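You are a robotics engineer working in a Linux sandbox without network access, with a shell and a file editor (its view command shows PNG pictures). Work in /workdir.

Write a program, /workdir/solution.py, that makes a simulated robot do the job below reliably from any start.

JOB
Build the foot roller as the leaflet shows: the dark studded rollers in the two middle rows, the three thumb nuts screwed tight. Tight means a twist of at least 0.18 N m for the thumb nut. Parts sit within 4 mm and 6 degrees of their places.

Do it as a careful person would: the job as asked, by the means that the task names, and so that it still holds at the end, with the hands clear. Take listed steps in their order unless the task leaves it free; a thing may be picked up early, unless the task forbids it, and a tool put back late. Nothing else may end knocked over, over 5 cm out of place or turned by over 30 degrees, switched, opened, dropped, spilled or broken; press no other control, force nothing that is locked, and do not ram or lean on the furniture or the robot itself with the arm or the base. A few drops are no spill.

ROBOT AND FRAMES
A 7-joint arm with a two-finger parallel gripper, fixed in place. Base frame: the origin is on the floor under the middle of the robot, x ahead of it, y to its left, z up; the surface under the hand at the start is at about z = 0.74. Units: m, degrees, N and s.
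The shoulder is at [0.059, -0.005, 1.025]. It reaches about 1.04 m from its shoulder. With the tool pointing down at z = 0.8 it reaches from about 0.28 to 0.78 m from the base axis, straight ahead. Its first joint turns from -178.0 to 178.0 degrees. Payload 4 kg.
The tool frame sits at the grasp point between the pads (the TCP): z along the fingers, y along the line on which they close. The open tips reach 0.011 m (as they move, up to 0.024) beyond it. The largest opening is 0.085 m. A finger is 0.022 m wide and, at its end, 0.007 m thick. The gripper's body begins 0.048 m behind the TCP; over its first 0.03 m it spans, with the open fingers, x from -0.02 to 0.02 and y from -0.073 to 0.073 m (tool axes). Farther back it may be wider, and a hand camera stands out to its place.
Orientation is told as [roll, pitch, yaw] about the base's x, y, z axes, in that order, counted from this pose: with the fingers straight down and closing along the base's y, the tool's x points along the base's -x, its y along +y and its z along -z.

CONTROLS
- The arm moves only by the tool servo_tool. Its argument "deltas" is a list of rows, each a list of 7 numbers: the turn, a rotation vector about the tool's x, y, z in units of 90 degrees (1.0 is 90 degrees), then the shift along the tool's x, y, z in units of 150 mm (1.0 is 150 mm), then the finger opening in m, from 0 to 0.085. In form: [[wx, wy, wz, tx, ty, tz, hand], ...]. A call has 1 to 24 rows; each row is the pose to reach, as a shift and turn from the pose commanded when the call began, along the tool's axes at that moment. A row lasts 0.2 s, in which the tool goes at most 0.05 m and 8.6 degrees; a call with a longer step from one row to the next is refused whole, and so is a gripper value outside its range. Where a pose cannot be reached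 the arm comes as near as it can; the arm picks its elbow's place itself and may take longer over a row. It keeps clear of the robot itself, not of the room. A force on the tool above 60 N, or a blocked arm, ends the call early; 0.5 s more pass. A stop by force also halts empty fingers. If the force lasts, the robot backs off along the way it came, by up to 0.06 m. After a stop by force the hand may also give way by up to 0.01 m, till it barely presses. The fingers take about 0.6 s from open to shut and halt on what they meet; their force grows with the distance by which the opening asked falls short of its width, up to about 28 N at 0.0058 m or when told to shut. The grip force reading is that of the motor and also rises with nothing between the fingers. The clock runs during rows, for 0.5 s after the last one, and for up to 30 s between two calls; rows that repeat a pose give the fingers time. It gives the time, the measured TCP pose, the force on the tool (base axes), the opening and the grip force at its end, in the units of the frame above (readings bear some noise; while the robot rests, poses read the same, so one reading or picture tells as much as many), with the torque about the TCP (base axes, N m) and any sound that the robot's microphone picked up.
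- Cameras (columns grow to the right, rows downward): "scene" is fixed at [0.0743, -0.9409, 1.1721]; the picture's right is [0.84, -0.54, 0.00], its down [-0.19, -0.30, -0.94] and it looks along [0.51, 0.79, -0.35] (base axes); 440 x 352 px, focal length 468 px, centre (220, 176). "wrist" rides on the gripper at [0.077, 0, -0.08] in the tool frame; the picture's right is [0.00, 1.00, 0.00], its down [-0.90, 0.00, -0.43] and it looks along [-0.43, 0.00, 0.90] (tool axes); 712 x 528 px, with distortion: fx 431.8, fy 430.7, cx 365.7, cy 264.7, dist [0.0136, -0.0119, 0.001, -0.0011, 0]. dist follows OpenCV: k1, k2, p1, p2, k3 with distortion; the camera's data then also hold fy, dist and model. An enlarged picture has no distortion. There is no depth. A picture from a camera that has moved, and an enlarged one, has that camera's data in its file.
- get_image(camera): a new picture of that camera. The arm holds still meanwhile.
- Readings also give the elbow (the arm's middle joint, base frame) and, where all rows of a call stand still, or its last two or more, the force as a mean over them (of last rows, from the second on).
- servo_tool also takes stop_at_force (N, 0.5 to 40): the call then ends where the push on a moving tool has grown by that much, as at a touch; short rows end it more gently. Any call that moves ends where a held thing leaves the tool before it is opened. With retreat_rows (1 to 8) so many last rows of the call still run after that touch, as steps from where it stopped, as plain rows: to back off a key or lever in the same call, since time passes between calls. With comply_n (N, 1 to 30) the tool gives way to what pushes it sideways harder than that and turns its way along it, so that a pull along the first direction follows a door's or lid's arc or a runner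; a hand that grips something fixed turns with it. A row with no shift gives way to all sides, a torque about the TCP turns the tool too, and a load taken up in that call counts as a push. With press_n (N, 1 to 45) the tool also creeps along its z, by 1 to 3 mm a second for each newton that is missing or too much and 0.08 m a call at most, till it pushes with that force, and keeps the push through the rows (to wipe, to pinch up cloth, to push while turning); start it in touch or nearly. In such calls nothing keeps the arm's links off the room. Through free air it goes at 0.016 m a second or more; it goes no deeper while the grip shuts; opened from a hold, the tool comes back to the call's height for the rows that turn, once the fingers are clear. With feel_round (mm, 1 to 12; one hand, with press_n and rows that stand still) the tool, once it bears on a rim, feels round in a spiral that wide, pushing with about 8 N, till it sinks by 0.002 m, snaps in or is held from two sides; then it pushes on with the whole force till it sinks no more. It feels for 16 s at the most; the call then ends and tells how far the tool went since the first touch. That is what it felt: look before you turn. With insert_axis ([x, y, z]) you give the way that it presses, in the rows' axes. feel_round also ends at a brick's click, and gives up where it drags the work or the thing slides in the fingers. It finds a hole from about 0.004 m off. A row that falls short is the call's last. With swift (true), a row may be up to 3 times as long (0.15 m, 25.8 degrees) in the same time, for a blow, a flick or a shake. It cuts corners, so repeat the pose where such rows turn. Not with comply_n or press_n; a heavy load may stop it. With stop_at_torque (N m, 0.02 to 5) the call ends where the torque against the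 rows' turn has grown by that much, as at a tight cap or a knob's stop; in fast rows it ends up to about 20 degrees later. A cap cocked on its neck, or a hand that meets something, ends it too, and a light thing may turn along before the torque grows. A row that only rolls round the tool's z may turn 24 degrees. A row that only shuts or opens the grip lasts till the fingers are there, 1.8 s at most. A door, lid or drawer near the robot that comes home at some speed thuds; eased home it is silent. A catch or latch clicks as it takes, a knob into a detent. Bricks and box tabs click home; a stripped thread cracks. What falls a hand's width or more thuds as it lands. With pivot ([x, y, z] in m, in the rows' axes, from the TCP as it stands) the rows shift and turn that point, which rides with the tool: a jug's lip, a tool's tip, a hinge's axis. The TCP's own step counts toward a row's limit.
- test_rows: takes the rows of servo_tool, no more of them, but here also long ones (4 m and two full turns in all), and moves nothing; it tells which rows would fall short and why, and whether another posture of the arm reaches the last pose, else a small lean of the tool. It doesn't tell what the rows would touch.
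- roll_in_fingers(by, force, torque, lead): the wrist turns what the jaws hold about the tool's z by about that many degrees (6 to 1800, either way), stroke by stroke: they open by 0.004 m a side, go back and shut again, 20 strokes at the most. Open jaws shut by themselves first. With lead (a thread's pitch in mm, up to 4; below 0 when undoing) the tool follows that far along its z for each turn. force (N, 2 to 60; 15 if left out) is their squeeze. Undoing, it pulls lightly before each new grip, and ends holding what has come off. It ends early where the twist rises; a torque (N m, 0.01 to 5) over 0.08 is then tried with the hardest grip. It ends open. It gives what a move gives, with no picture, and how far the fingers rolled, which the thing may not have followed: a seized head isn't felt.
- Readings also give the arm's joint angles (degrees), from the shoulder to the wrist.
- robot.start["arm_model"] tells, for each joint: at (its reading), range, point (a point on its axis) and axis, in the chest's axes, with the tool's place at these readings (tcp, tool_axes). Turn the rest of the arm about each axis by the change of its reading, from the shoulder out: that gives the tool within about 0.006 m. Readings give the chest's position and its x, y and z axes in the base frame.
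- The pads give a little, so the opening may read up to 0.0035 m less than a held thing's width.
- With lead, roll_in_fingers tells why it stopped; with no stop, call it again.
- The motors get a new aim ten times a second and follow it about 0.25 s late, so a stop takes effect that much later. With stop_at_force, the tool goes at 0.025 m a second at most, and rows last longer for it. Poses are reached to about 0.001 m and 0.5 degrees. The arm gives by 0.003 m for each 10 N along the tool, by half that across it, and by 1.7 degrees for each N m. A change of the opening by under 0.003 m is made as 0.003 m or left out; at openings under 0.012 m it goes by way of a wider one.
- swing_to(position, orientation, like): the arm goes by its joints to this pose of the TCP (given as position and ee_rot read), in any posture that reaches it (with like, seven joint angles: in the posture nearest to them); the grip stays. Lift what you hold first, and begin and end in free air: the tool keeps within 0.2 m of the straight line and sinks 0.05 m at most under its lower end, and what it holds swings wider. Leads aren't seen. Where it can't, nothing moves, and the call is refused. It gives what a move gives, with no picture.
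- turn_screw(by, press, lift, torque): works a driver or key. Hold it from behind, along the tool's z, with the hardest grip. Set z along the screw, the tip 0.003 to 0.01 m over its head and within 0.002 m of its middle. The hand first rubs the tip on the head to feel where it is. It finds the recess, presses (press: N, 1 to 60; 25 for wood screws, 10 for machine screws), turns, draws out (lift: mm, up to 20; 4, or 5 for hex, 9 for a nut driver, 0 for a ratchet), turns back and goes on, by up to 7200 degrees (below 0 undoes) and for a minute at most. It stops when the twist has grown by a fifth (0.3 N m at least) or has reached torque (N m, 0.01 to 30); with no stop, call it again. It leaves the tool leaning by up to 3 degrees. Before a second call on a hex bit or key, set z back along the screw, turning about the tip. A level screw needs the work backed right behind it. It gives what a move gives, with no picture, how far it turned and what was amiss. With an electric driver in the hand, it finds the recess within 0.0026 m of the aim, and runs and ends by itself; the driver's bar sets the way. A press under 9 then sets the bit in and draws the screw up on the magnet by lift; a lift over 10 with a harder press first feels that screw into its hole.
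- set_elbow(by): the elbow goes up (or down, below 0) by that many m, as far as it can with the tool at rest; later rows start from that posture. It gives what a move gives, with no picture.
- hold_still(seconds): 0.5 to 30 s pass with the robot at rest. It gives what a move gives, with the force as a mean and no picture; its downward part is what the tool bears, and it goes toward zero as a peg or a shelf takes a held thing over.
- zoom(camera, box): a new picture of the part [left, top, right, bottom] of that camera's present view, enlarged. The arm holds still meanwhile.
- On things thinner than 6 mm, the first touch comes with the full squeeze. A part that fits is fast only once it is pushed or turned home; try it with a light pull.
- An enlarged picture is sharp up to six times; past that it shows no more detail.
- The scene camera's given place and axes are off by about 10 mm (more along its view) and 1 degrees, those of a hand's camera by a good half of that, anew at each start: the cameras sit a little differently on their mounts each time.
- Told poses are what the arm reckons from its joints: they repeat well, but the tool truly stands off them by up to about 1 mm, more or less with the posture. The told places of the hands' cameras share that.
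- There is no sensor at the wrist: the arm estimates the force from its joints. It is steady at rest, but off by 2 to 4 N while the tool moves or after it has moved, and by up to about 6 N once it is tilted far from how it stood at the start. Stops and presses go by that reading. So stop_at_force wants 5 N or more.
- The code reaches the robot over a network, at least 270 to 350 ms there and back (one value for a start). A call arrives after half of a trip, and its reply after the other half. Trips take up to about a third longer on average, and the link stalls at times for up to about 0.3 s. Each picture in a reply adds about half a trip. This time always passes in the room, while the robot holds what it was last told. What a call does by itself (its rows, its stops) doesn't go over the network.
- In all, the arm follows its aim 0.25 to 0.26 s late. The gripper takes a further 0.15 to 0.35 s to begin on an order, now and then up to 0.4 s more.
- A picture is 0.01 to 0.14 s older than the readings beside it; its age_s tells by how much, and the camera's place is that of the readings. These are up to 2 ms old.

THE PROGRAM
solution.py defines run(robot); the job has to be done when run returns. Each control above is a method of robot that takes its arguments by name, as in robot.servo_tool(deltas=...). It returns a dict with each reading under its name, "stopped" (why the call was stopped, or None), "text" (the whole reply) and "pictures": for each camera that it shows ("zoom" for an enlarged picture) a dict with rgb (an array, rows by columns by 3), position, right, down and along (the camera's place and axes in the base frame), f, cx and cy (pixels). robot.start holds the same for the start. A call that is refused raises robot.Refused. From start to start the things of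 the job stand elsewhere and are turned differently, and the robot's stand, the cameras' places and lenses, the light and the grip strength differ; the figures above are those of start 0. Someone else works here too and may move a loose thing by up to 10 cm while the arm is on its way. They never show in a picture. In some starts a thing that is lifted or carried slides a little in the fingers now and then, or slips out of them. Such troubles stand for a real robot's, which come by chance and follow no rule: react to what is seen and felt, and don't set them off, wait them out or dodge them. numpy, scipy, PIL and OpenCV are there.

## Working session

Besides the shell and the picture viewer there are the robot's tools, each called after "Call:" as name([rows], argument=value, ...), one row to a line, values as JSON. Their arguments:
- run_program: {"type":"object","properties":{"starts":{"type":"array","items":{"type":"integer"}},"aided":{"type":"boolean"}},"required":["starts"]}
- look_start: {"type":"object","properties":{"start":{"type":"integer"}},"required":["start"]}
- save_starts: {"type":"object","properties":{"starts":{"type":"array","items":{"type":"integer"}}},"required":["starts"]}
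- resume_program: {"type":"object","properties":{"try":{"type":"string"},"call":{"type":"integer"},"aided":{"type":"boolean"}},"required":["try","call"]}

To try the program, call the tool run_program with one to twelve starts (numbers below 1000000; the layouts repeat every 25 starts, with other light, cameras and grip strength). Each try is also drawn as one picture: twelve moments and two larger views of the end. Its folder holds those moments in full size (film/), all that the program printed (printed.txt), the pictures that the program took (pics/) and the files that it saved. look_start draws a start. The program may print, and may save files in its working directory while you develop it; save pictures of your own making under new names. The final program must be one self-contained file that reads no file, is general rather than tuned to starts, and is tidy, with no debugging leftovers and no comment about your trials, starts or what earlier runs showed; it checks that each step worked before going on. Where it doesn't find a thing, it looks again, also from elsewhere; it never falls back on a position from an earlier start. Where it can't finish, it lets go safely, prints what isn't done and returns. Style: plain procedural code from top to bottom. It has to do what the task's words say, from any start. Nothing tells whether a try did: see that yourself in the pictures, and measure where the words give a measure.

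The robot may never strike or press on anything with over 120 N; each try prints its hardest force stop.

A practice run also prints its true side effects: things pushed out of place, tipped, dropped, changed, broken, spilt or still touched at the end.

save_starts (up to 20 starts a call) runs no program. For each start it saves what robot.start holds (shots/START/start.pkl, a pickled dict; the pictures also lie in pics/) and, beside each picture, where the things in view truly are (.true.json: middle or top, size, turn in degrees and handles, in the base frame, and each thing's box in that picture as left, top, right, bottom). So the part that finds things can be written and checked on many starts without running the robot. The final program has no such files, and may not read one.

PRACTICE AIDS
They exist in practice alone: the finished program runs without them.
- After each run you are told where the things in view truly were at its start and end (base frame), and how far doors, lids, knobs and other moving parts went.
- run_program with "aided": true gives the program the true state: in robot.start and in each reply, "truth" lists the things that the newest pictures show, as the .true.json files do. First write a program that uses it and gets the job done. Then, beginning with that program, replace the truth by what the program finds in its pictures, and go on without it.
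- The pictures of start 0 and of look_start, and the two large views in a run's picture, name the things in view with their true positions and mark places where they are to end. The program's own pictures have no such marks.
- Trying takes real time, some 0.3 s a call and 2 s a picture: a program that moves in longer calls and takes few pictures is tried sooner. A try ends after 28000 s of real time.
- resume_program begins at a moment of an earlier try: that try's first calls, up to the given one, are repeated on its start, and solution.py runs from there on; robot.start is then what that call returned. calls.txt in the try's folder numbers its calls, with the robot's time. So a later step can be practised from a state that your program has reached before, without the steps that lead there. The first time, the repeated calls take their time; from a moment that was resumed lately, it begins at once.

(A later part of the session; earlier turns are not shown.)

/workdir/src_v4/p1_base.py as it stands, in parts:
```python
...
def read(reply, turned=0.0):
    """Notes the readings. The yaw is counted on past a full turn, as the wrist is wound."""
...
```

Call:
run_program(starts=[206,207,208,209,210,211,212,213,214,215,216,217], aided=false)

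```text
start 206: the program ran to its end; ended at 1844 s after 683 calls; force stops 0; side effects: none; picture: runs/045_start206/film.png
truly, at the start (base frame, m): foot roller frame middle [0.628, -0.149, 0.774], turned -91.0 degrees; ribbed roller middle [0.552, 0.204, 0.762], turned -90.0 degrees; ribbed roller middle [0.614, 0.076, 0.762], turned -90.0 degrees; studded roller middle [0.552, 0.076, 0.762], turned -90.0 degrees; studded roller middle [0.676, 0.204, 0.762], turned -90.0 degrees; studded roller middle [0.676, 0.076, 0.762], turned -90.0 degrees; studded roller middle [0.738, 0.076, 0.762], turned -90.0 degrees; ribbed roller middle [0.614, 0.204, 0.762], turned -90.0 degrees; ribbed roller middle [0.738, 0.204, 0.762], turned -90.0 degrees; cover rail middle [0.65, -0.602, 0.75], turned 92.0 degrees; cover rail middle [0.645, -0.402, 0.762], turned -90.0 degrees; cover rail middle [0.645, -0.454, 0.762], turned -90.0 degrees; thumb nut middle [0.443, -0.504, 0.748], turned 125.0 degrees; thumb nut middle [0.57, -0.341, 0.755], turned 158.0 degrees; thumb nut middle [0.823, -0.408, 0.748], turned -35.0 degrees; foot roller leaflet middle [0.877, -0.15, 0.873], turned -90.0 degrees
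truly, at the end (base frame, m): foot roller frame middle [0.628, -0.15, 0.774], turned -91.0 degrees; ribbed roller middle [0.549, -0.208, 0.773], turned -91.0 degrees; ribbed roller middle [0.551, -0.089, 0.773], turned -91.0 degrees; studded roller middle [0.603, -0.09, 0.773], turned -91.0 degrees; studded roller middle [0.653, -0.211, 0.773], turned -91.0 degrees; studded roller middle [0.655, -0.092, 0.773], turned -91.0 degrees; studded roller middle [0.601, -0.209, 0.773], turned -91.0 degrees; ribbed roller middle [0.705, -0.212, 0.773], turned -91.0 degrees; ribbed roller middle [0.707, -0.093, 0.773], turned -91.0 degrees; cover rail middle [0.625, -0.268, 0.789], turned 89.0 degrees; cover rail middle [0.63, -0.031, 0.789], turned -91.0 degrees; cover rail middle [0.628, -0.149, 0.789], turned -91.0 degrees; thumb nut middle [0.625, -0.268, 0.807], turned 105.0 degrees; thumb nut middle [0.63, -0.031, 0.807], turned 143.0 degrees; thumb nut middle [0.628, -0.15, 0.807], turned -58.0 degrees; foot roller leaflet middle [0.877, -0.15, 0.873], turned -90.0 degrees
The foot roller is built.

start 207: the program ran to its end; ended at 1753 s after 615 calls; force stops 0; side effects: none; picture: runs/045_start207/film.png
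truly, at the start (base frame, m): foot roller frame middle [0.609, -0.149, 0.774], turned -85.0 degrees; ribbed roller middle [0.552, 0.204, 0.762], turned -90.0 degrees; ribbed roller middle [0.614, 0.076, 0.762], turned -90.0 degrees; studded roller middle [0.552, 0.076, 0.762], turned -90.0 degrees; studded roller middle [0.676, 0.204, 0.762], turned -90.0 degrees; studded roller middle [0.676, 0.076, 0.762], turned -90.0 degrees; studded roller middle [0.738, 0.076, 0.762], turned -90.0 degrees; ribbed roller middle [0.614, 0.204, 0.762], turned -90.0 degrees; ribbed roller middle [0.738, 0.204, 0.762], turned -90.0 degrees; cover rail middle [0.645, -0.35, 0.762], turned -90.0 degrees; cover rail middle [0.645, -0.402, 0.762], turned -90.0 degrees; cover rail middle [0.645, -0.454, 0.762], turned -90.0 degrees; thumb nut middle [0.381, -0.185, 0.748], turned 112.0 degrees; thumb nut middle [0.687, -0.521, 0.754], turned 14.0 degrees; thumb nut middle [0.758, -0.529, 0.754], turned -178.0 degrees; roller tray middle [0.645, 0.14, 0.748], turned -90.0 degrees
truly, at the end (base frame, m): foot roller frame middle [0.609, -0.149, 0.774], turned -85.0 degrees; ribbed roller middle [0.536, -0.214, 0.773], turned -85.0 degrees; ribbed roller middle [0.527, -0.096, 0.773], turned -85.0 degrees; studded roller middle [0.578, -0.092, 0.773], turned -85.0 degrees; studded roller middle [0.64, -0.206, 0.773], turned -85.0 degrees; studded roller middle [0.63, -0.088, 0.773], turned -85.0 degrees; studded roller middle [0.589, -0.21, 0.773], turned -85.0 degrees; ribbed roller middle [0.692, -0.201, 0.773], turned -85.0 degrees; ribbed roller middle [0.682, -0.083, 0.773], turned -85.0 degrees; cover rail middle [0.599, -0.03, 0.789], turned -85.0 degrees; cover rail middle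 [0.609, -0.148, 0.789], turned -85.0 degrees; cover rail middle [0.619, -0.266, 0.789], turned -85.0 degrees; thumb nut middle [0.599, -0.031, 0.807], turned 88.0 degrees; thumb nut middle [0.609, -0.149, 0.807], turned -14.0 degrees; thumb nut middle [0.619, -0.267, 0.807], turned 155.0 degrees; foot roller leaflet middle [0.877, -0.15, 0.873], turned -90.0 degrees
The foot roller is built.

start 208: the program ran to its end; ended at 1611 s after 600 calls; force stops 0; side effects: none; picture: runs/045_start208/film.png
truly, at the start (base frame, m): foot roller frame middle [0.64, -0.1, 0.774], turned -90.0 degrees; ribbed roller middle [0.552, 0.254, 0.762], turned -90.0 degrees; ribbed roller middle [0.614, 0.126, 0.762], turned -90.0 degrees; studded roller middle [0.552, 0.126, 0.762], turned -90.0 degrees; studded roller middle [0.676, 0.254, 0.762], turned -90.0 degrees; studded roller middle [0.676, 0.126, 0.762], turned -90.0 degrees; studded roller middle [0.738, 0.126, 0.762], turned -90.0 degrees; ribbed roller middle [0.614, 0.254, 0.762], turned -90.0 degrees; ribbed roller middle [0.738, 0.254, 0.762], turned -90.0 degrees; cover rail middle [0.645, -0.3, 0.762], turned -90.0 degrees; cover rail middle [0.645, -0.352, 0.762], turned -90.0 degrees; cover rail middle [0.645, -0.404, 0.762], turned -90.0 degrees; thumb nut middle [0.386, -0.241, 0.748], turned 74.0 degrees; thumb nut middle [0.726, -0.489, 0.754], turned -26.0 degrees; thumb nut middle [0.76, -0.573, 0.748], turned -67.0 degrees; cover rail tray middle [0.645, -0.39, 0.748], turned -90.0 degrees
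truly, at the end (base frame, m): foot roller frame middle [0.64, -0.1, 0.774], turned -90.0 degrees; ribbed roller middle [0.562, -0.158, 0.773], turned -90.0 degrees; ribbed roller middle [0.561, -0.041, 0.773], turned -90.0 degrees; studded roller middle [0.614, -0.042, 0.773], turned -90.0 degrees; studded roller middle [0.666, -0.16, 0.773], turned -90.0 degrees; studded roller middle [0.666, -0.041, 0.773], turned -90.0 degrees; studded roller middle [0.614, -0.159, 0.773], turned -90.0 degrees; ribbed roller middle [0.718, -0.159, 0.773], turned -90.0 degrees; ribbed roller middle [0.718, -0.042, 0.773], turned -90.0 degrees; cover rail middle [0.64, 0.019, 0.789], turned -90.0 degrees; cover rail middle [0.64, -0.099, 0.789], turned -90.0 degrees; cover rail middle [0.64, -0.217, 0.789], turned -90.0 degrees; thumb nut middle [0.64, 0.019, 0.807], turned 54.0 degrees; thumb nut middle [0.64, -0.1, 0.807], turned -46.0 degrees; thumb nut middle [0.64, -0.218, 0.807], turned -89.0 degrees; foot roller leaflet middle [0.878, -0.1, 0.873], turned -90.0 degrees
The foot roller is built.

start 209: the program ran to its end; ended at 1658 s after 608 calls; force stops 0; side effects: none; picture: runs/045_start209/film.png
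truly, at the start (base frame, m): foot roller frame middle [0.636, -0.098, 0.774], turned -87.0 degrees; ribbed roller middle [0.552, 0.254, 0.762], turned -90.0 degrees; ribbed roller middle [0.614, 0.126, 0.762], turned -90.0 degrees; studded roller middle [0.552, 0.126, 0.762], turned -90.0 degrees; studded roller middle [0.676, 0.254, 0.762], turned -90.0 degrees; studded roller middle [0.676, 0.126, 0.762], turned -90.0 degrees; studded roller middle [0.738, 0.126, 0.762], turned -90.0 degrees; ribbed roller middle [0.614, 0.254, 0.762], turned -90.0 degrees; ribbed roller middle [0.738, 0.254, 0.762], turned -90.0 degrees; cover rail middle [0.645, -0.3, 0.762], turned -90.0 degrees; cover rail middle [0.645, -0.352, 0.762], turned -90.0 degrees; cover rail middle [0.645, -0.404, 0.762], turned -90.0 degrees; thumb nut middle [0.656, -0.57, 0.748], turned 13.0 degrees; thumb nut middle [0.852, -0.36, 0.748], turned -8.0 degrees; thumb nut middle [0.898, -0.417, 0.748], turned 95.0 degrees; roller tray middle [0.645, 0.19, 0.748], turned -90.0 degrees
truly, at the end (base frame, m): foot roller frame middle [0.637, -0.098, 0.774], turned -87.0 degrees; ribbed roller middle [0.562, -0.161, 0.773], turned -87.0 degrees; ribbed roller middle [0.556, -0.042, 0.773], turned -87.0 degrees; studded roller middle [0.609, -0.04, 0.773], turned -87.0 degrees; studded roller middle [0.665, -0.156, 0.773], turned -87.0 degrees; studded roller middle [0.66, -0.038, 0.773], turned -87.0 degrees; studded roller middle [0.614, -0.158, 0.773], turned -87.0 degrees; ribbed roller middle [0.718, -0.154, 0.773], turned -87.0 degrees; ribbed roller middle [0.712, -0.036, 0.773], turned -87.0 degrees; cover rail middle [0.631, 0.021, 0.789], turned -87.0 degrees; cover rail middle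 [0.637, -0.097, 0.789], turned -87.0 degrees; cover rail middle [0.642, -0.216, 0.789], turned -87.0 degrees; thumb nut middle [0.643, -0.216, 0.807], turned -13.0 degrees; thumb nut middle [0.631, 0.021, 0.807], turned -44.0 degrees; thumb nut middle [0.637, -0.098, 0.807], turned 72.0 degrees; foot roller leaflet middle [0.877, -0.1, 0.873], turned -90.0 degrees
The foot roller is built.

start 210: the program ran to its end; ended at 1609 s after 579 calls; force stops 0; side effects: none; picture: runs/045_start210/film.png
truly, at the start (base frame, m): foot roller frame middle [0.635, -0.098, 0.774], turned -93.0 degrees; ribbed roller middle [0.563, 0.257, 0.762], turned -92.0 degrees; ribbed roller middle [0.623, 0.127, 0.762], turned -91.0 degrees; studded roller middle [0.56, 0.129, 0.762], turned -91.0 degrees; studded roller middle [0.688, 0.253, 0.762], turned -91.0 degrees; studded roller middle [0.685, 0.126, 0.762], turned -91.0 degrees; studded roller middle [0.747, 0.124, 0.762], turned -91.0 degrees; ribbed roller middle [0.626, 0.255, 0.762], turned -91.0 degrees; ribbed roller middle [0.75, 0.252, 0.762], turned -91.0 degrees; cover rail middle [0.643, -0.3, 0.762], turned -91.0 degrees; cover rail middle [0.642, -0.352, 0.762], turned -91.0 degrees; cover rail middle [0.641, -0.404, 0.762], turned -91.0 degrees; thumb nut middle [0.523, -0.48, 0.754], turned -116.0 degrees; thumb nut middle [0.414, -0.23, 0.748], turned -9.0 degrees; thumb nut middle [0.872, -0.44, 0.748], turned -51.0 degrees; roller tray middle [0.655, 0.19, 0.748], turned -91.0 degrees
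truly, at the end (base frame, m): foot roller frame middle [0.635, -0.098, 0.774], turned -94.0 degrees; ribbed roller middle [0.553, -0.152, 0.773], turned -93.0 degrees; ribbed roller middle [0.561, -0.035, 0.773], turned -94.0 degrees; studded roller middle [0.613, -0.037, 0.773], turned -93.0 degrees; studded roller middle [0.657, -0.159, 0.773], turned -93.0 degrees; studded roller middle [0.665, -0.041, 0.773], turned -94.0 degrees; studded roller middle [0.605, -0.155, 0.773], turned -94.0 degrees; ribbed roller middle [0.709, -0.162, 0.773], turned -94.0 degrees; ribbed roller middle [0.717, -0.044, 0.773], turned -94.0 degrees; cover rail middle [0.643, 0.021, 0.789], turned -94.0 degrees; cover rail middle [0.635, -0.098, 0.789], turned -94.0 degrees; cover rail middle [0.627, -0.216, 0.789], turned -94.0 degrees; thumb nut middle [0.635, -0.098, 0.807], turned -136.0 degrees; thumb nut middle [0.642, 0.021, 0.807], turned -31.0 degrees; thumb nut middle [0.627, -0.216, 0.807], turned -71.0 degrees; foot roller leaflet middle [0.881, -0.105, 0.873], turned -91.0 degrees
The foot roller is built.

start 211: the program ran to its end; ended at 1624 s after 592 calls; force stops 0; side effects: none; picture: runs/045_start211/film.png
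truly, at the start (base frame, m): foot roller frame middle [0.634, -0.105, 0.774], turned -92.0 degrees; ribbed roller middle [0.552, 0.254, 0.762], turned -90.0 degrees; ribbed roller middle [0.614, 0.126, 0.762], turned -90.0 degrees; studded roller middle [0.552, 0.126, 0.762], turned -90.0 degrees; studded roller middle [0.676, 0.254, 0.762], turned -90.0 degrees; studded roller middle [0.676, 0.126, 0.762], turned -90.0 degrees; studded roller middle [0.738, 0.126, 0.762], turned -90.0 degrees; ribbed roller middle [0.614, 0.254, 0.762], turned -90.0 degrees; ribbed roller middle [0.738, 0.254, 0.762], turned -90.0 degrees; cover rail middle [0.645, -0.3, 0.762], turned -90.0 degrees; cover rail middle [0.645, -0.352, 0.762], turned -90.0 degrees; cover rail middle [0.645, -0.404, 0.762], turned -90.0 degrees; thumb nut middle [0.445, -0.289, 0.748], turned 92.0 degrees; thumb nut middle [0.65, -0.6, 0.748], turned 14.0 degrees; thumb nut middle [0.902, -0.362, 0.748], turned 95.0 degrees; roller tray middle [0.645, 0.19, 0.748], turned -90.0 degrees
truly, at the end (base frame, m): foot roller frame middle [0.634, -0.104, 0.774], turned -92.0 degrees; ribbed roller middle [0.553, -0.161, 0.773], turned -92.0 degrees; ribbed roller middle [0.558, -0.042, 0.773], turned -92.0 degrees; studded roller middle [0.61, -0.045, 0.773], turned -92.0 degrees; studded roller middle [0.657, -0.165, 0.773], turned -92.0 degrees; studded roller middle [0.663, -0.047, 0.773], turned -92.0 degrees; studded roller middle [0.606, -0.163, 0.773], turned -92.0 degrees; ribbed roller middle [0.71, -0.167, 0.773], turned -92.0 degrees; ribbed roller middle [0.714, -0.049, 0.773], turned -92.0 degrees; cover rail middle [0.639, 0.014, 0.789], turned -92.0 degrees; cover rail middle [0.634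, -0.104, 0.789], turned -92.0 degrees; cover rail middle [0.629, -0.222, 0.789], turned -92.0 degrees; thumb nut middle [0.638, 0.014, 0.807], turned 73.0 degrees; thumb nut middle [0.629, -0.223, 0.807], turned -6.0 degrees; thumb nut middle [0.634, -0.104, 0.807], turned 74.0 degrees; foot roller leaflet middle [0.877, -0.1, 0.873], turned -90.0 degrees
The foot roller is built.

start 212: the program ran to its end; ended at 1609 s after 578 calls; force stops 0; side effects: none; picture: runs/045_start212/film.png
truly, at the start (base frame, m): foot roller frame middle [0.62, -0.089, 0.774], turned -89.0 degrees; ribbed roller middle [0.552, 0.254, 0.762], turned -90.0 degrees; ribbed roller middle [0.614, 0.126, 0.762], turned -90.0 degrees; studded roller middle [0.552, 0.126, 0.762], turned -90.0 degrees; studded roller middle [0.676, 0.254, 0.762], turned -90.0 degrees; studded roller middle [0.676, 0.126, 0.762], turned -90.0 degrees; studded roller middle [0.738, 0.126, 0.762], turned -90.0 degrees; ribbed roller middle [0.614, 0.254, 0.762], turned -90.0 degrees; ribbed roller middle [0.738, 0.254, 0.762], turned -90.0 degrees; cover rail middle [0.552, -0.541, 0.75], turned -97.0 degrees; cover rail middle [0.645, -0.352, 0.762], turned -90.0 degrees; cover rail middle [0.645, -0.404, 0.762], turned -90.0 degrees; thumb nut middle [0.376, -0.256, 0.748], turned 112.0 degrees; thumb nut middle [0.671, -0.453, 0.754], turned 155.0 degrees; thumb nut middle [0.728, -0.567, 0.748], turned -46.0 degrees; foot roller leaflet middle [0.877, -0.1, 0.873], turned -90.0 degrees
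truly, at the end (base frame, m): foot roller frame middle [0.621, -0.089, 0.774], turned -89.0 degrees; ribbed roller middle [0.544, -0.149, 0.773], turned -89.0 degrees; ribbed roller middle [0.541, -0.032, 0.773], turned -89.0 degrees; studded roller middle [0.594, -0.03, 0.773], turned -89.0 degrees; studded roller middle [0.647, -0.149, 0.773], turned -89.0 degrees; studded roller middle [0.646, -0.029, 0.773], turned -89.0 degrees; studded roller middle [0.596, -0.149, 0.773], turned -89.0 degrees; ribbed roller middle [0.7, -0.147, 0.773], turned -89.0 degrees; ribbed roller middle [0.698, -0.028, 0.773], turned -89.0 degrees; cover rail middle [0.623, -0.207, 0.789], turned -89.0 degrees; cover rail middle [0.618, 0.03, 0.789], turned -89.0 degrees; cover rail middle [0.621, -0.089, 0.789], turned -89.0 degrees; thumb nut middle [0.618, 0.03, 0.807], turned 88.0 degrees; thumb nut middle [0.621, -0.089, 0.807], turned 136.0 degrees; thumb nut middle [0.623, -0.207, 0.807], turned -65.0 degrees; foot roller leaflet middle [0.877, -0.1, 0.873], turned -90.0 degrees
The foot roller is built.

start 213: the program ran to its end; ended at 2009 s after 743 calls; force stops 0; side effects: none; picture: runs/045_start213/film.png
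truly, at the start (base frame, m): foot roller frame middle [0.64, -0.2, 0.774], turned -90.0 degrees; ribbed roller middle [0.552, 0.154, 0.762], turned -90.0 degrees; ribbed roller middle [0.614, 0.026, 0.762], turned -90.0 degrees; studded roller middle [0.552, 0.026, 0.762], turned -90.0 degrees; studded roller middle [0.676, 0.154, 0.762], turned -90.0 degrees; studded roller middle [0.676, 0.026, 0.762], turned -90.0 degrees; studded roller middle [0.738, 0.026, 0.762], turned -90.0 degrees; ribbed roller middle [0.614, 0.154, 0.762], turned -90.0 degrees; ribbed roller middle [0.738, 0.154, 0.762], turned -90.0 degrees; cover rail middle [0.645, -0.4, 0.762], turned -90.0 degrees; cover rail middle [0.645, -0.452, 0.762], turned -90.0 degrees; cover rail middle [0.645, -0.504, 0.762], turned -90.0 degrees; thumb nut middle [0.438, -0.481, 0.748], turned 141.0 degrees; thumb nut middle [0.398, -0.239, 0.748], turned 57.0 degrees; thumb nut middle [0.872, -0.46, 0.748], turned -154.0 degrees; roller tray middle [0.645, 0.09, 0.748], turned -90.0 degrees
truly, at the end (base frame, m): foot roller frame middle [0.64, -0.2, 0.774], turned -90.0 degrees; ribbed roller middle [0.562, -0.258, 0.773], turned -90.0 degrees; ribbed roller middle [0.562, -0.14, 0.773], turned -90.0 degrees; studded roller middle [0.614, -0.141, 0.773], turned -90.0 degrees; studded roller middle [0.666, -0.259, 0.773], turned -90.0 degrees; studded roller middle [0.666, -0.14, 0.773], turned -90.0 degrees; studded roller middle [0.614, -0.259, 0.773], turned -90.0 degrees; ribbed roller middle [0.718, -0.259, 0.773], turned -90.0 degrees; ribbed roller middle [0.718, -0.14, 0.773], turned -90.0 degrees; cover rail middle [0.64, -0.081, 0.789], turned -90.0 degrees; cover rail middle [0.641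, -0.2, 0.789], turned -90.0 degrees; cover rail middle [0.64, -0.318, 0.789], turned -90.0 degrees; thumb nut middle [0.64, -0.318, 0.807], turned 120.0 degrees; thumb nut middle [0.64, -0.081, 0.807], turned 36.0 degrees; thumb nut middle [0.64, -0.2, 0.807], turned 172.0 degrees; roller tray middle [0.645, 0.09, 0.748], turned -90.0 degrees
The foot roller is built.

start 214: the program ran to its end; ended at 1660 s after 595 calls; force stops 0; side effects: none; picture: runs/045_start214/film.png
truly, at the start (base frame, m): foot roller frame middle [0.646, -0.198, 0.774], turned -88.0 degrees; ribbed roller middle [0.552, 0.154, 0.762], turned -90.0 degrees; ribbed roller middle [0.614, 0.026, 0.762], turned -90.0 degrees; studded roller middle [0.552, 0.026, 0.762], turned -90.0 degrees; studded roller middle [0.676, 0.154, 0.762], turned -90.0 degrees; studded roller middle [0.676, 0.026, 0.762], turned -90.0 degrees; studded roller middle [0.738, 0.026, 0.762], turned -90.0 degrees; ribbed roller middle [0.614, 0.154, 0.762], turned -90.0 degrees; ribbed roller middle [0.738, 0.154, 0.762], turned -90.0 degrees; cover rail middle [0.645, -0.4, 0.762], turned -90.0 degrees; cover rail middle [0.645, -0.452, 0.762], turned -90.0 degrees; cover rail middle [0.645, -0.504, 0.762], turned -90.0 degrees; thumb nut middle [0.396, -0.248, 0.748], turned 93.0 degrees; thumb nut middle [0.636, -0.603, 0.754], turned 178.0 degrees; thumb nut middle [0.841, -0.52, 0.748], turned -54.0 degrees; roller tray middle [0.645, 0.09, 0.748], turned -90.0 degrees
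truly, at the end (base frame, m): foot roller frame middle [0.646, -0.198, 0.774], turned -88.0 degrees; ribbed roller middle [0.571, -0.259, 0.773], turned -88.0 degrees; ribbed roller middle [0.567, -0.142, 0.773], turned -88.0 degrees; studded roller middle [0.622, -0.258, 0.773], turned -88.0 degrees; studded roller middle [0.675, -0.257, 0.773], turned -88.0 degrees; studded roller middle [0.619, -0.14, 0.773], turned -88.0 degrees; studded roller middle [0.671, -0.139, 0.773], turned -88.0 degrees; ribbed roller middle [0.727, -0.255, 0.773], turned -88.0 degrees; ribbed roller middle [0.722, -0.137, 0.773], turned -88.0 degrees; cover rail middle [0.642, -0.079, 0.789], turned -88.0 degrees; cover rail middle [0.646, -0.197, 0.789], turned -88.0 degrees; cover rail middle [0.65, -0.316, 0.789], turned -88.0 degrees; thumb nut middle [0.642, -0.079, 0.807], turned 69.0 degrees; thumb nut middle [0.65, -0.316, 0.807], turned 151.0 degrees; thumb nut middle [0.646, -0.198, 0.807], turned -85.0 degrees; roller tray middle [0.645, 0.09, 0.748], turned -90.0 degrees
The foot roller is built.

start 215: the program ran to its end; ended at 1614 s after 578 calls; force stops 0; side effects: none; picture: runs/045_start215/film.png
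truly, at the start (base frame, m): foot roller frame middle [0.64, -0.15, 0.774], turned -90.0 degrees; ribbed roller middle [0.552, 0.204, 0.762], turned -90.0 degrees; ribbed roller middle [0.614, 0.076, 0.762], turned -90.0 degrees; studded roller middle [0.552, 0.076, 0.762], turned -90.0 degrees; studded roller middle [0.676, 0.204, 0.762], turned -90.0 degrees; studded roller middle [0.676, 0.076, 0.762], turned -90.0 degrees; studded roller middle [0.738, 0.076, 0.762], turned -90.0 degrees; ribbed roller middle [0.614, 0.204, 0.762], turned -90.0 degrees; ribbed roller middle [0.738, 0.204, 0.762], turned -90.0 degrees; cover rail middle [0.645, -0.35, 0.762], turned -90.0 degrees; cover rail middle [0.645, -0.402, 0.762], turned -90.0 degrees; cover rail middle [0.645, -0.454, 0.762], turned -90.0 degrees; thumb nut middle [0.395, -0.259, 0.748], turned 44.0 degrees; thumb nut middle [0.833, -0.537, 0.748], turned -177.0 degrees; thumb nut middle [0.832, -0.39, 0.748], turned -89.0 degrees
truly, at the end (base frame, m): foot roller frame middle [0.64, -0.151, 0.774], turned -90.0 degrees; ribbed roller middle [0.562, -0.21, 0.773], turned -90.0 degrees; ribbed roller middle [0.562, -0.092, 0.773], turned -90.0 degrees; studded roller middle [0.614, -0.21, 0.773], turned -91.0 degrees; studded roller middle [0.666, -0.21, 0.773], turned -90.0 degrees; studded roller middle [0.614, -0.091, 0.773], turned -90.0 degrees; studded roller middle [0.666, -0.092, 0.773], turned -90.0 degrees; ribbed roller middle [0.718, -0.211, 0.773], turned -90.0 degrees; ribbed roller middle [0.719, -0.092, 0.773], turned -90.0 degrees; cover rail middle [0.64, -0.032, 0.789], turned -90.0 degrees; cover rail middle [0.64, -0.15, 0.789], turned -90.0 degrees; cover rail middle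 [0.64, -0.269, 0.789], turned -90.0 degrees; thumb nut middle [0.64, -0.032, 0.807], turned 22.0 degrees; thumb nut middle [0.64, -0.269, 0.807], turned 160.0 degrees; thumb nut middle [0.64, -0.151, 0.807], turned -109.0 degrees; foot roller leaflet middle [0.878, -0.15, 0.873], turned -90.0 degrees
The foot roller is built.

start 216: the program ran to its end; ended at 1934 s after 722 calls; force stops 0; side effects: none; picture: runs/045_start216/film.png
truly, at the start (base frame, m): foot roller frame middle [0.635, -0.046, 0.774], turned -92.0 degrees; ribbed roller middle [0.552, 0.304, 0.762], turned -90.0 degrees; ribbed roller middle [0.614, 0.176, 0.762], turned -90.0 degrees; studded roller middle [0.552, 0.176, 0.762], turned -90.0 degrees; studded roller middle [0.676, 0.304, 0.762], turned -90.0 degrees; studded roller middle [0.676, 0.176, 0.762], turned -90.0 degrees; studded roller middle [0.738, 0.176, 0.762], turned -90.0 degrees; ribbed roller middle [0.614, 0.304, 0.762], turned -90.0 degrees; ribbed roller middle [0.738, 0.304, 0.762], turned -90.0 degrees; cover rail middle [0.645, -0.25, 0.762], turned -90.0 degrees; cover rail middle [0.645, -0.302, 0.762], turned -90.0 degrees; cover rail middle [0.645, -0.354, 0.762], turned -90.0 degrees; thumb nut middle [0.495, -0.459, 0.748], turned 105.0 degrees; thumb nut middle [0.668, -0.446, 0.754], turned 26.0 degrees; thumb nut middle [0.75, -0.452, 0.754], turned 57.0 degrees; roller tray middle [0.645, 0.24, 0.748], turned -90.0 degrees
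truly, at the end (base frame, m): foot roller frame middle [0.635, -0.046, 0.774], turned -92.0 degrees; ribbed roller middle [0.555, -0.103, 0.773], turned -92.0 degrees; ribbed roller middle [0.559, 0.015, 0.773], turned -92.0 degrees; studded roller middle [0.612, 0.014, 0.773], turned -92.0 degrees; studded roller middle [0.66, -0.107, 0.773], turned -92.0 degrees; studded roller middle [0.664, 0.012, 0.773], turned -92.0 degrees; studded roller middle [0.607, -0.103, 0.773], turned -92.0 degrees; ribbed roller middle [0.712, -0.108, 0.773], turned -92.0 degrees; ribbed roller middle [0.716, 0.012, 0.773], turned -92.0 degrees; cover rail middle [0.64, 0.073, 0.789], turned -92.0 degrees; cover rail middle [0.636, -0.046, 0.789], turned -92.0 degrees; cover rail middle [0.631, -0.164, 0.789], turned -92.0 degrees; thumb nut middle [0.632, -0.164, 0.807], turned 84.0 degrees; thumb nut middle [0.639, 0.073, 0.807], turned 6.0 degrees; thumb nut middle [0.635, -0.046, 0.807], turned 39.0 degrees; foot roller leaflet middle [0.878, -0.05, 0.873], turned -90.0 degrees
The foot roller is built.

start 217: the program ran to its end; ended at 1596 s after 576 calls; force stops 0; side effects: none; picture: runs/045_start217/film.png
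truly, at the start (base frame, m): foot roller frame middle [0.64, -0.05, 0.774], turned -90.0 degrees; ribbed roller middle [0.552, 0.304, 0.762], turned -90.0 degrees; ribbed roller middle [0.614, 0.176, 0.762], turned -90.0 degrees; studded roller middle [0.552, 0.176, 0.762], turned -90.0 degrees; studded roller middle [0.676, 0.304, 0.762], turned -90.0 degrees; studded roller middle [0.676, 0.176, 0.762], turned -90.0 degrees; studded roller middle [0.738, 0.176, 0.762], turned -90.0 degrees; ribbed roller middle [0.614, 0.304, 0.762], turned -90.0 degrees; ribbed roller middle [0.738, 0.304, 0.762], turned -90.0 degrees; cover rail middle [0.481, -0.211, 0.75], turned -9.0 degrees; cover rail middle [0.645, -0.302, 0.762], turned -90.0 degrees; cover rail middle [0.645, -0.354, 0.762], turned -90.0 degrees; thumb nut middle [0.472, -0.361, 0.748], turned -11.0 degrees; thumb nut middle [0.625, -0.246, 0.754], turned -147.0 degrees; thumb nut middle [0.835, -0.335, 0.748], turned -124.0 degrees; roller tray middle [0.645, 0.24, 0.748], turned -90.0 degrees
truly, at the end (base frame, m): foot roller frame middle [0.64, -0.05, 0.774], turned -90.0 degrees; ribbed roller middle [0.562, -0.11, 0.773], turned -90.0 degrees; ribbed roller middle [0.562, 0.01, 0.773], turned -90.0 degrees; studded roller middle [0.614, -0.109, 0.773], turned -90.0 degrees; studded roller middle [0.666, -0.109, 0.773], turned -90.0 degrees; studded roller middle [0.615, 0.009, 0.773], turned -90.0 degrees; studded roller middle [0.667, 0.009, 0.773], turned -90.0 degrees; ribbed roller middle [0.718, -0.109, 0.773], turned -90.0 degrees; ribbed roller middle [0.718, 0.01, 0.773], turned -90.0 degrees; cover rail middle [0.64, 0.069, 0.789], turned -90.0 degrees; cover rail middle [0.641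, -0.05, 0.789], turned -90.0 degrees; cover rail middle [0.64, -0.168, 0.789], turned -90.0 degrees; thumb nut middle [0.64, -0.168, 0.807], turned -33.0 degrees; thumb nut middle [0.64, 0.069, 0.807], turned -168.0 degrees; thumb nut middle [0.64, -0.05, 0.807], turned -145.0 degrees; foot roller leaflet middle [0.877, -0.05, 0.873], turned -90.0 degrees
The foot roller is built.
```

```bash
cd /workdir && cat tmp/nuts.py | head -50; ls runs/045_start206; sed -n 1,12p runs/045_start206/calls.txt | cut -c1-220
```

```text
import re,sys
for run in sys.argv[1:]:
    out=[];kind=None
    for ln in open(f'/workdir/runs/{run}/log.txt'):
        if m:=re.search(r'--- (\w+)',ln): kind=m[1];rolls=[]
        if kind!='nut': continue
        if m:=re.search(r'see_held.*yaw (\S+)\)',ln): y0=float(m[1])
        if m:=re.search(r'roll: (None|the).*? (\d+)\.\d \[',ln): rolls.append(('' if m[1]=='None' else 'R')+m[2])
        if m:=re.search(r'sits_right.*yaw (\S+)\)',ln): out.append(f"{(y0-float(m[1])+180)%360-180:.0f} ({' '.join(r for r in rolls if r!='720')})")
    print(run,' | '.join(out))
calls.txt
film
film.png
pics
printed.txt
solution.py
1 1.3 s servo_tool
2 11.1 s swing_to
3 12.3 s servo_tool
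4 13.7 s hold_still
5 14.0 s get_image
6 17.5 s servo_tool
7 18.8 s hold_still
8 19.1 s get_image
9 21.6 s servo_tool
10 22.9 s hold_still
11 23.3 s get_image
12 28.9 s servo_tool
```

View /workdir/runs/045_start213/film.png

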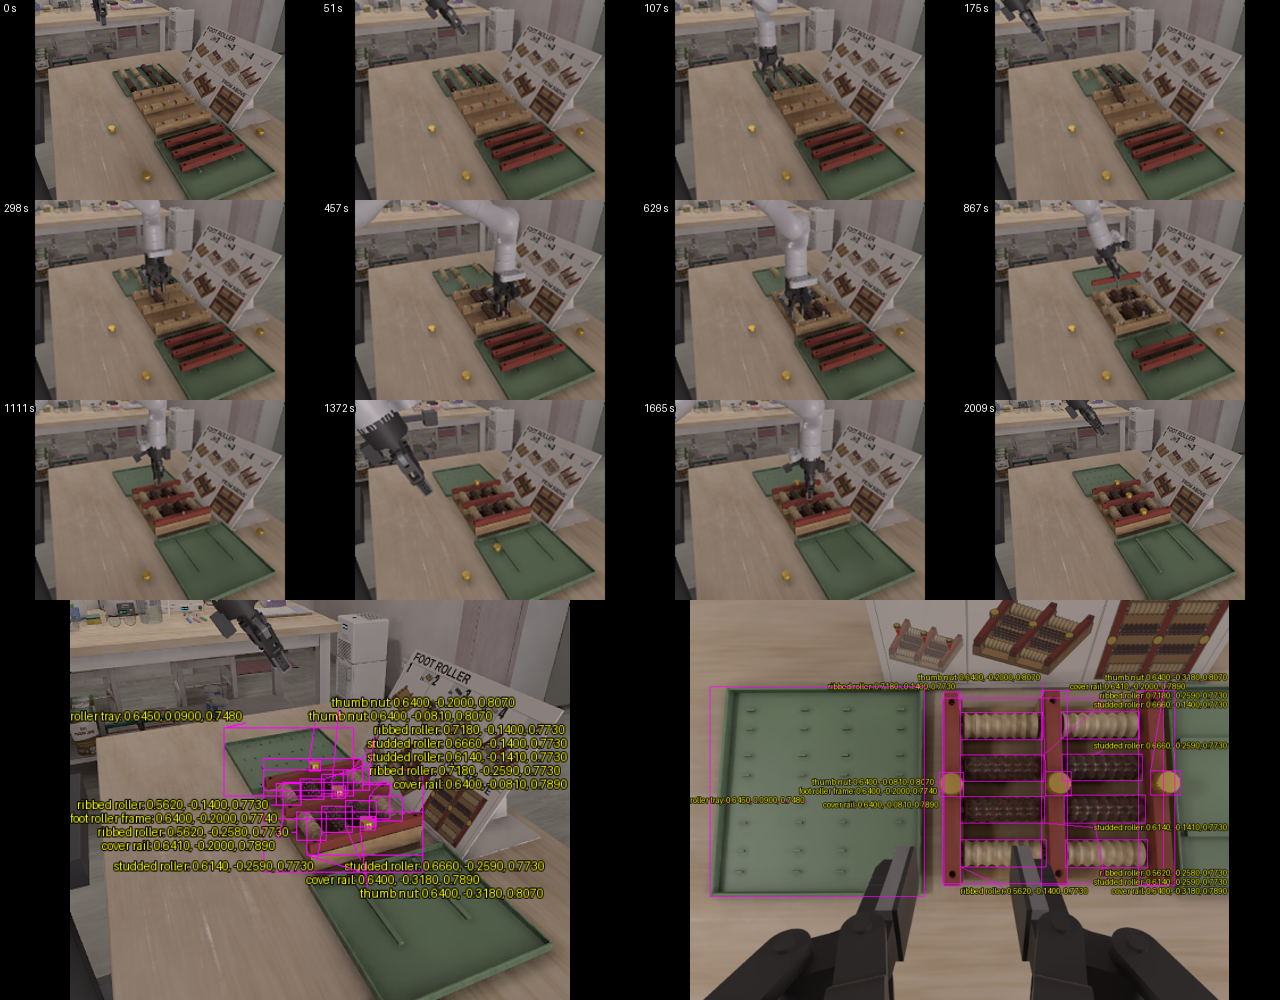

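```bash
cd /workdir && cat > tmp/cnt.py <<'E'
import sys,glob,re
for d in sorted(glob.glob(f'runs/{sys.argv[1]}_start*')):
    rows=[ln.split() for ln in open(d+'/calls.txt')]
    rows=[(int(r[0]),float(r[1]),r[3]) for r in rows if r and r[0].isdigit()]
    sw=[i for i,r in enumerate(rows) if r[2]=='swing_to']
    surveys=[]
    for a,b in zip(sw,sw[1:]):
        n=sum(r[2]=='get_image' for r in rows[a:b])
        if n==7 and b-a<30: surveys.append((rows[a][0],round(rows[a][1])))
    groups=[];last=-99
    for r in rows:
        if r[2]=='roll_in_fingers':
            if r[0]-last>6: groups.append(0)
            groups[-1]+=1;last=r[0]
    print(d[5:],'surveys',surveys,'rolls',groups, open(d+'/printed.txt').read().strip())
E
python tmp/cnt.py 045; ls runs/045_start213/pics | head -8; ls runs/045_start213/film
```

```text
045_start206 surveys [(2, 11), (367, 676), (465, 887)] rolls [5, 5, 5] The foot roller is built.
045_start207 surveys [(2, 8), (392, 752)] rolls [5, 6, 5] The foot roller is built.
045_start208 surveys [(2, 10)] rolls [5, 5, 5] The foot roller is built.
045_start209 surveys [(2, 9)] rolls [5, 5, 5] The foot roller is built.
045_start210 surveys [(2, 8)] rolls [6, 5, 5] The foot roller is built.
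045_start211 surveys [(2, 8)] rolls [5, 6, 5] The foot roller is built.
045_start212 surveys [(2, 12)] rolls [5, 5, 5] The foot roller is built.
045_start213 surveys [(2, 8), (61, 144), (338, 676), (584, 1336)] rolls [5, 5, 5] The foot roller is built.
045_start214 surveys [(2, 8)] rolls [5, 5, 5] The foot roller is built.
045_start215 surveys [(2, 11)] rolls [5, 5, 5] The foot roller is built.
045_start216 surveys [(2, 8), (159, 318), (215, 448)] rolls [5, 5, 5] The foot roller is built.
045_start217 surveys [(2, 8)] rolls [5, 5, 5] The foot roller is built.
000_scene.json
000_scene.png
000_wrist.json
000_wrist.png
006_wrist.json
006_wrist.png
010_wrist.json
010_wrist.png
00_0s.png
01_51s.png
02_107s.png
03_175s.png
04_298s.png
05_457s.png
06_629s.png
07_867s.png
08_1111s.png
09_1372s.png
10_1665s.png
11_2009s.png
```

```bash
cd /workdir && cat > tmp/ev.py <<'E'
import sys,glob,os
from PIL import Image, ImageDraw
run=sys.argv[1]; ev=[a.split(':') for a in sys.argv[3:]]
W,H=356,264
sheet=Image.new('RGB',(W*4,H*len(ev)))
for r,(s,c) in enumerate(ev):
    c=int(c)
    fs=sorted(glob.glob(f'runs/{run}_start{s}/pics/*_wrist.png'),key=lambda f:int(os.path.basename(f).split('_')[0]))
    n=[int(os.path.basename(f).split('_')[0]) for f in fs]
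    before=[f for f,k in zip(fs,n) if k<=c][-2:]
    after=[f for f,k in zip(fs,n) if k>c]
    for col,f in enumerate(before+[after[0],after[7]]):
        im=Image.open(f).convert('RGB').resize((W,H)); ImageDraw.Draw(im).text((4,4),f'{s} {os.path.basename(f)}',fill=(255,255,0))
        sheet.paste(im,(col*W,r*H))
sheet.save(sys.argv[2])
E
python tmp/ev.py 045 tmp/ev_a.png 206:367 206:465 207:392 213:61; python tmp/ev.py 045 tmp/ev_b.png 213:338 213:584 216:159 216:215
```

```text
(no output)
```

View /workdir/tmp/ev_a.png

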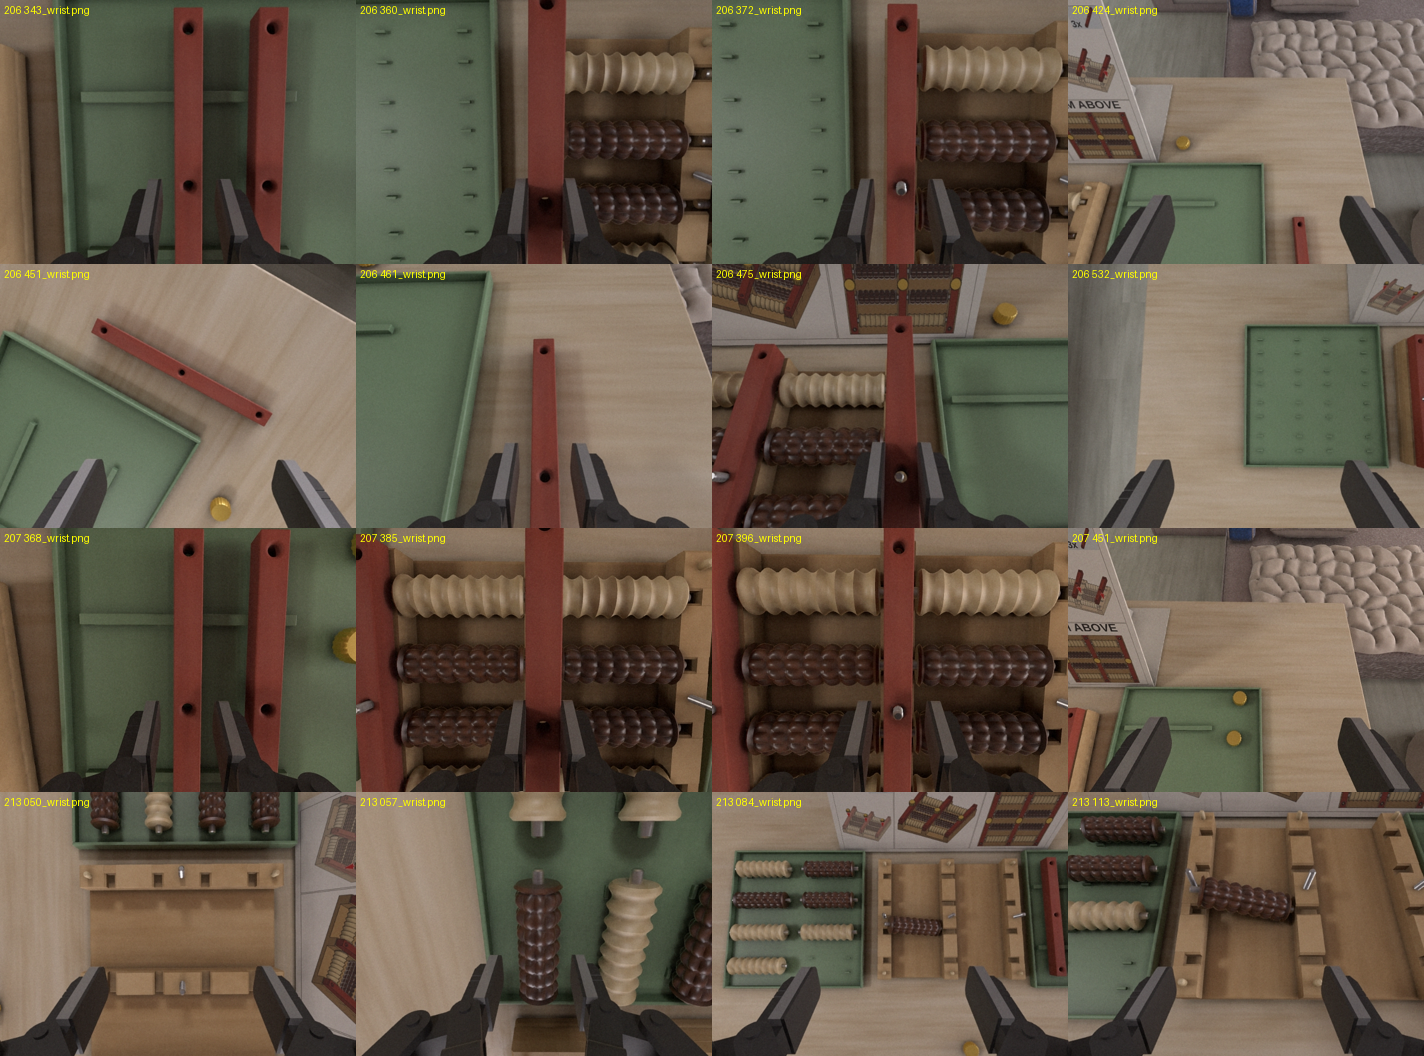

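View /workdir/tmp/ev_b.png

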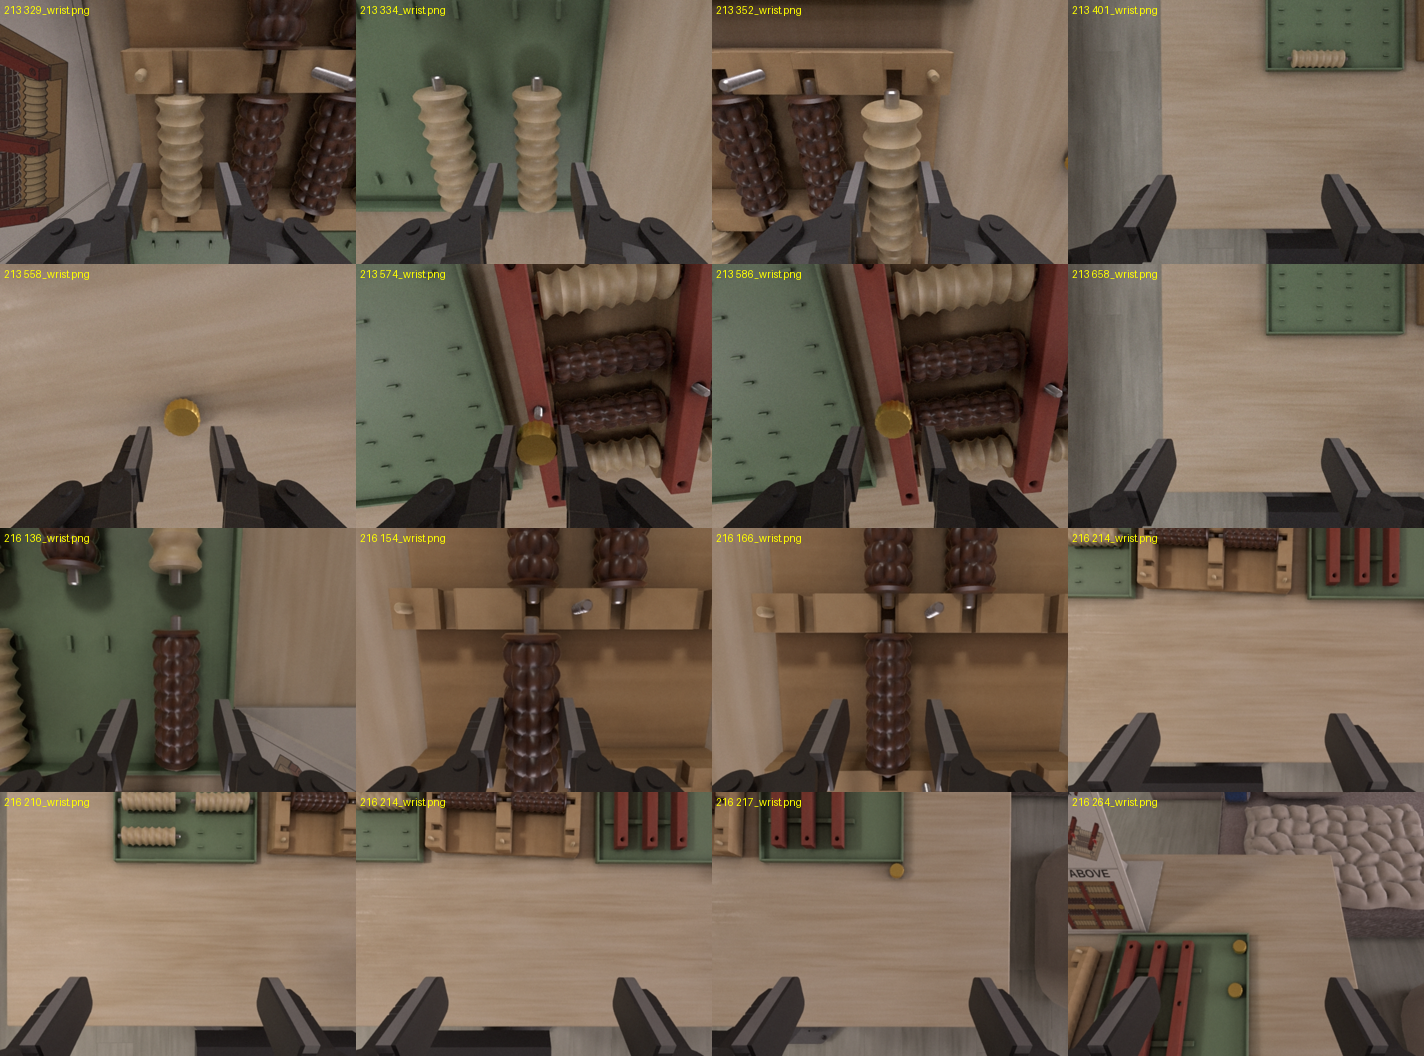

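```bash
cd /workdir && cat > tmp/ev.py <<'E'
import sys,glob,os
from PIL import Image, ImageDraw
run=sys.argv[1]; ev=[a.split(':') for a in sys.argv[3:]]
W,H=320,237
sheet=Image.new('RGB',(W*5,H*len(ev)))
for r,(s,c) in enumerate(ev):
    c=int(c); d=f'runs/{run}_start{s}'
    fs=sorted(glob.glob(d+'/pics/*_wrist.png'),key=lambda f:int(os.path.basename(f).split('_')[0]))[1:]
    rows=[ln.split() for ln in open(d+'/calls.txt')]
    n=[(int(x[0]),x[1]) for x in rows if len(x)>3 and x[3]=='get_image']
    assert len(n)==len(fs),(len(n),len(fs))
    before=[(f,k) for f,k in zip(fs,n) if k[0]<=c][-2:]
    after=[(f,k) for f,k in zip(fs,n) if k[0]>c]
    for col,(f,k) in enumerate(before+[after[0],after[7],after[8]]):
        im=Image.open(f).convert('RGB').resize((W,H)); ImageDraw.Draw(im).text((4,4),f'{s} call {k[0]} {k[1]}s',fill=(255,255,0))
        sheet.paste(im,(col*W,r*H))
sheet.save(sys.argv[2])
E
python tmp/ev.py 045 tmp/ev_a.png 206:367 206:465 207:392 213:61; python tmp/ev.py 045 tmp/ev_b.png 213:338 213:584 216:159 216:215
```

```text
(no output)
```

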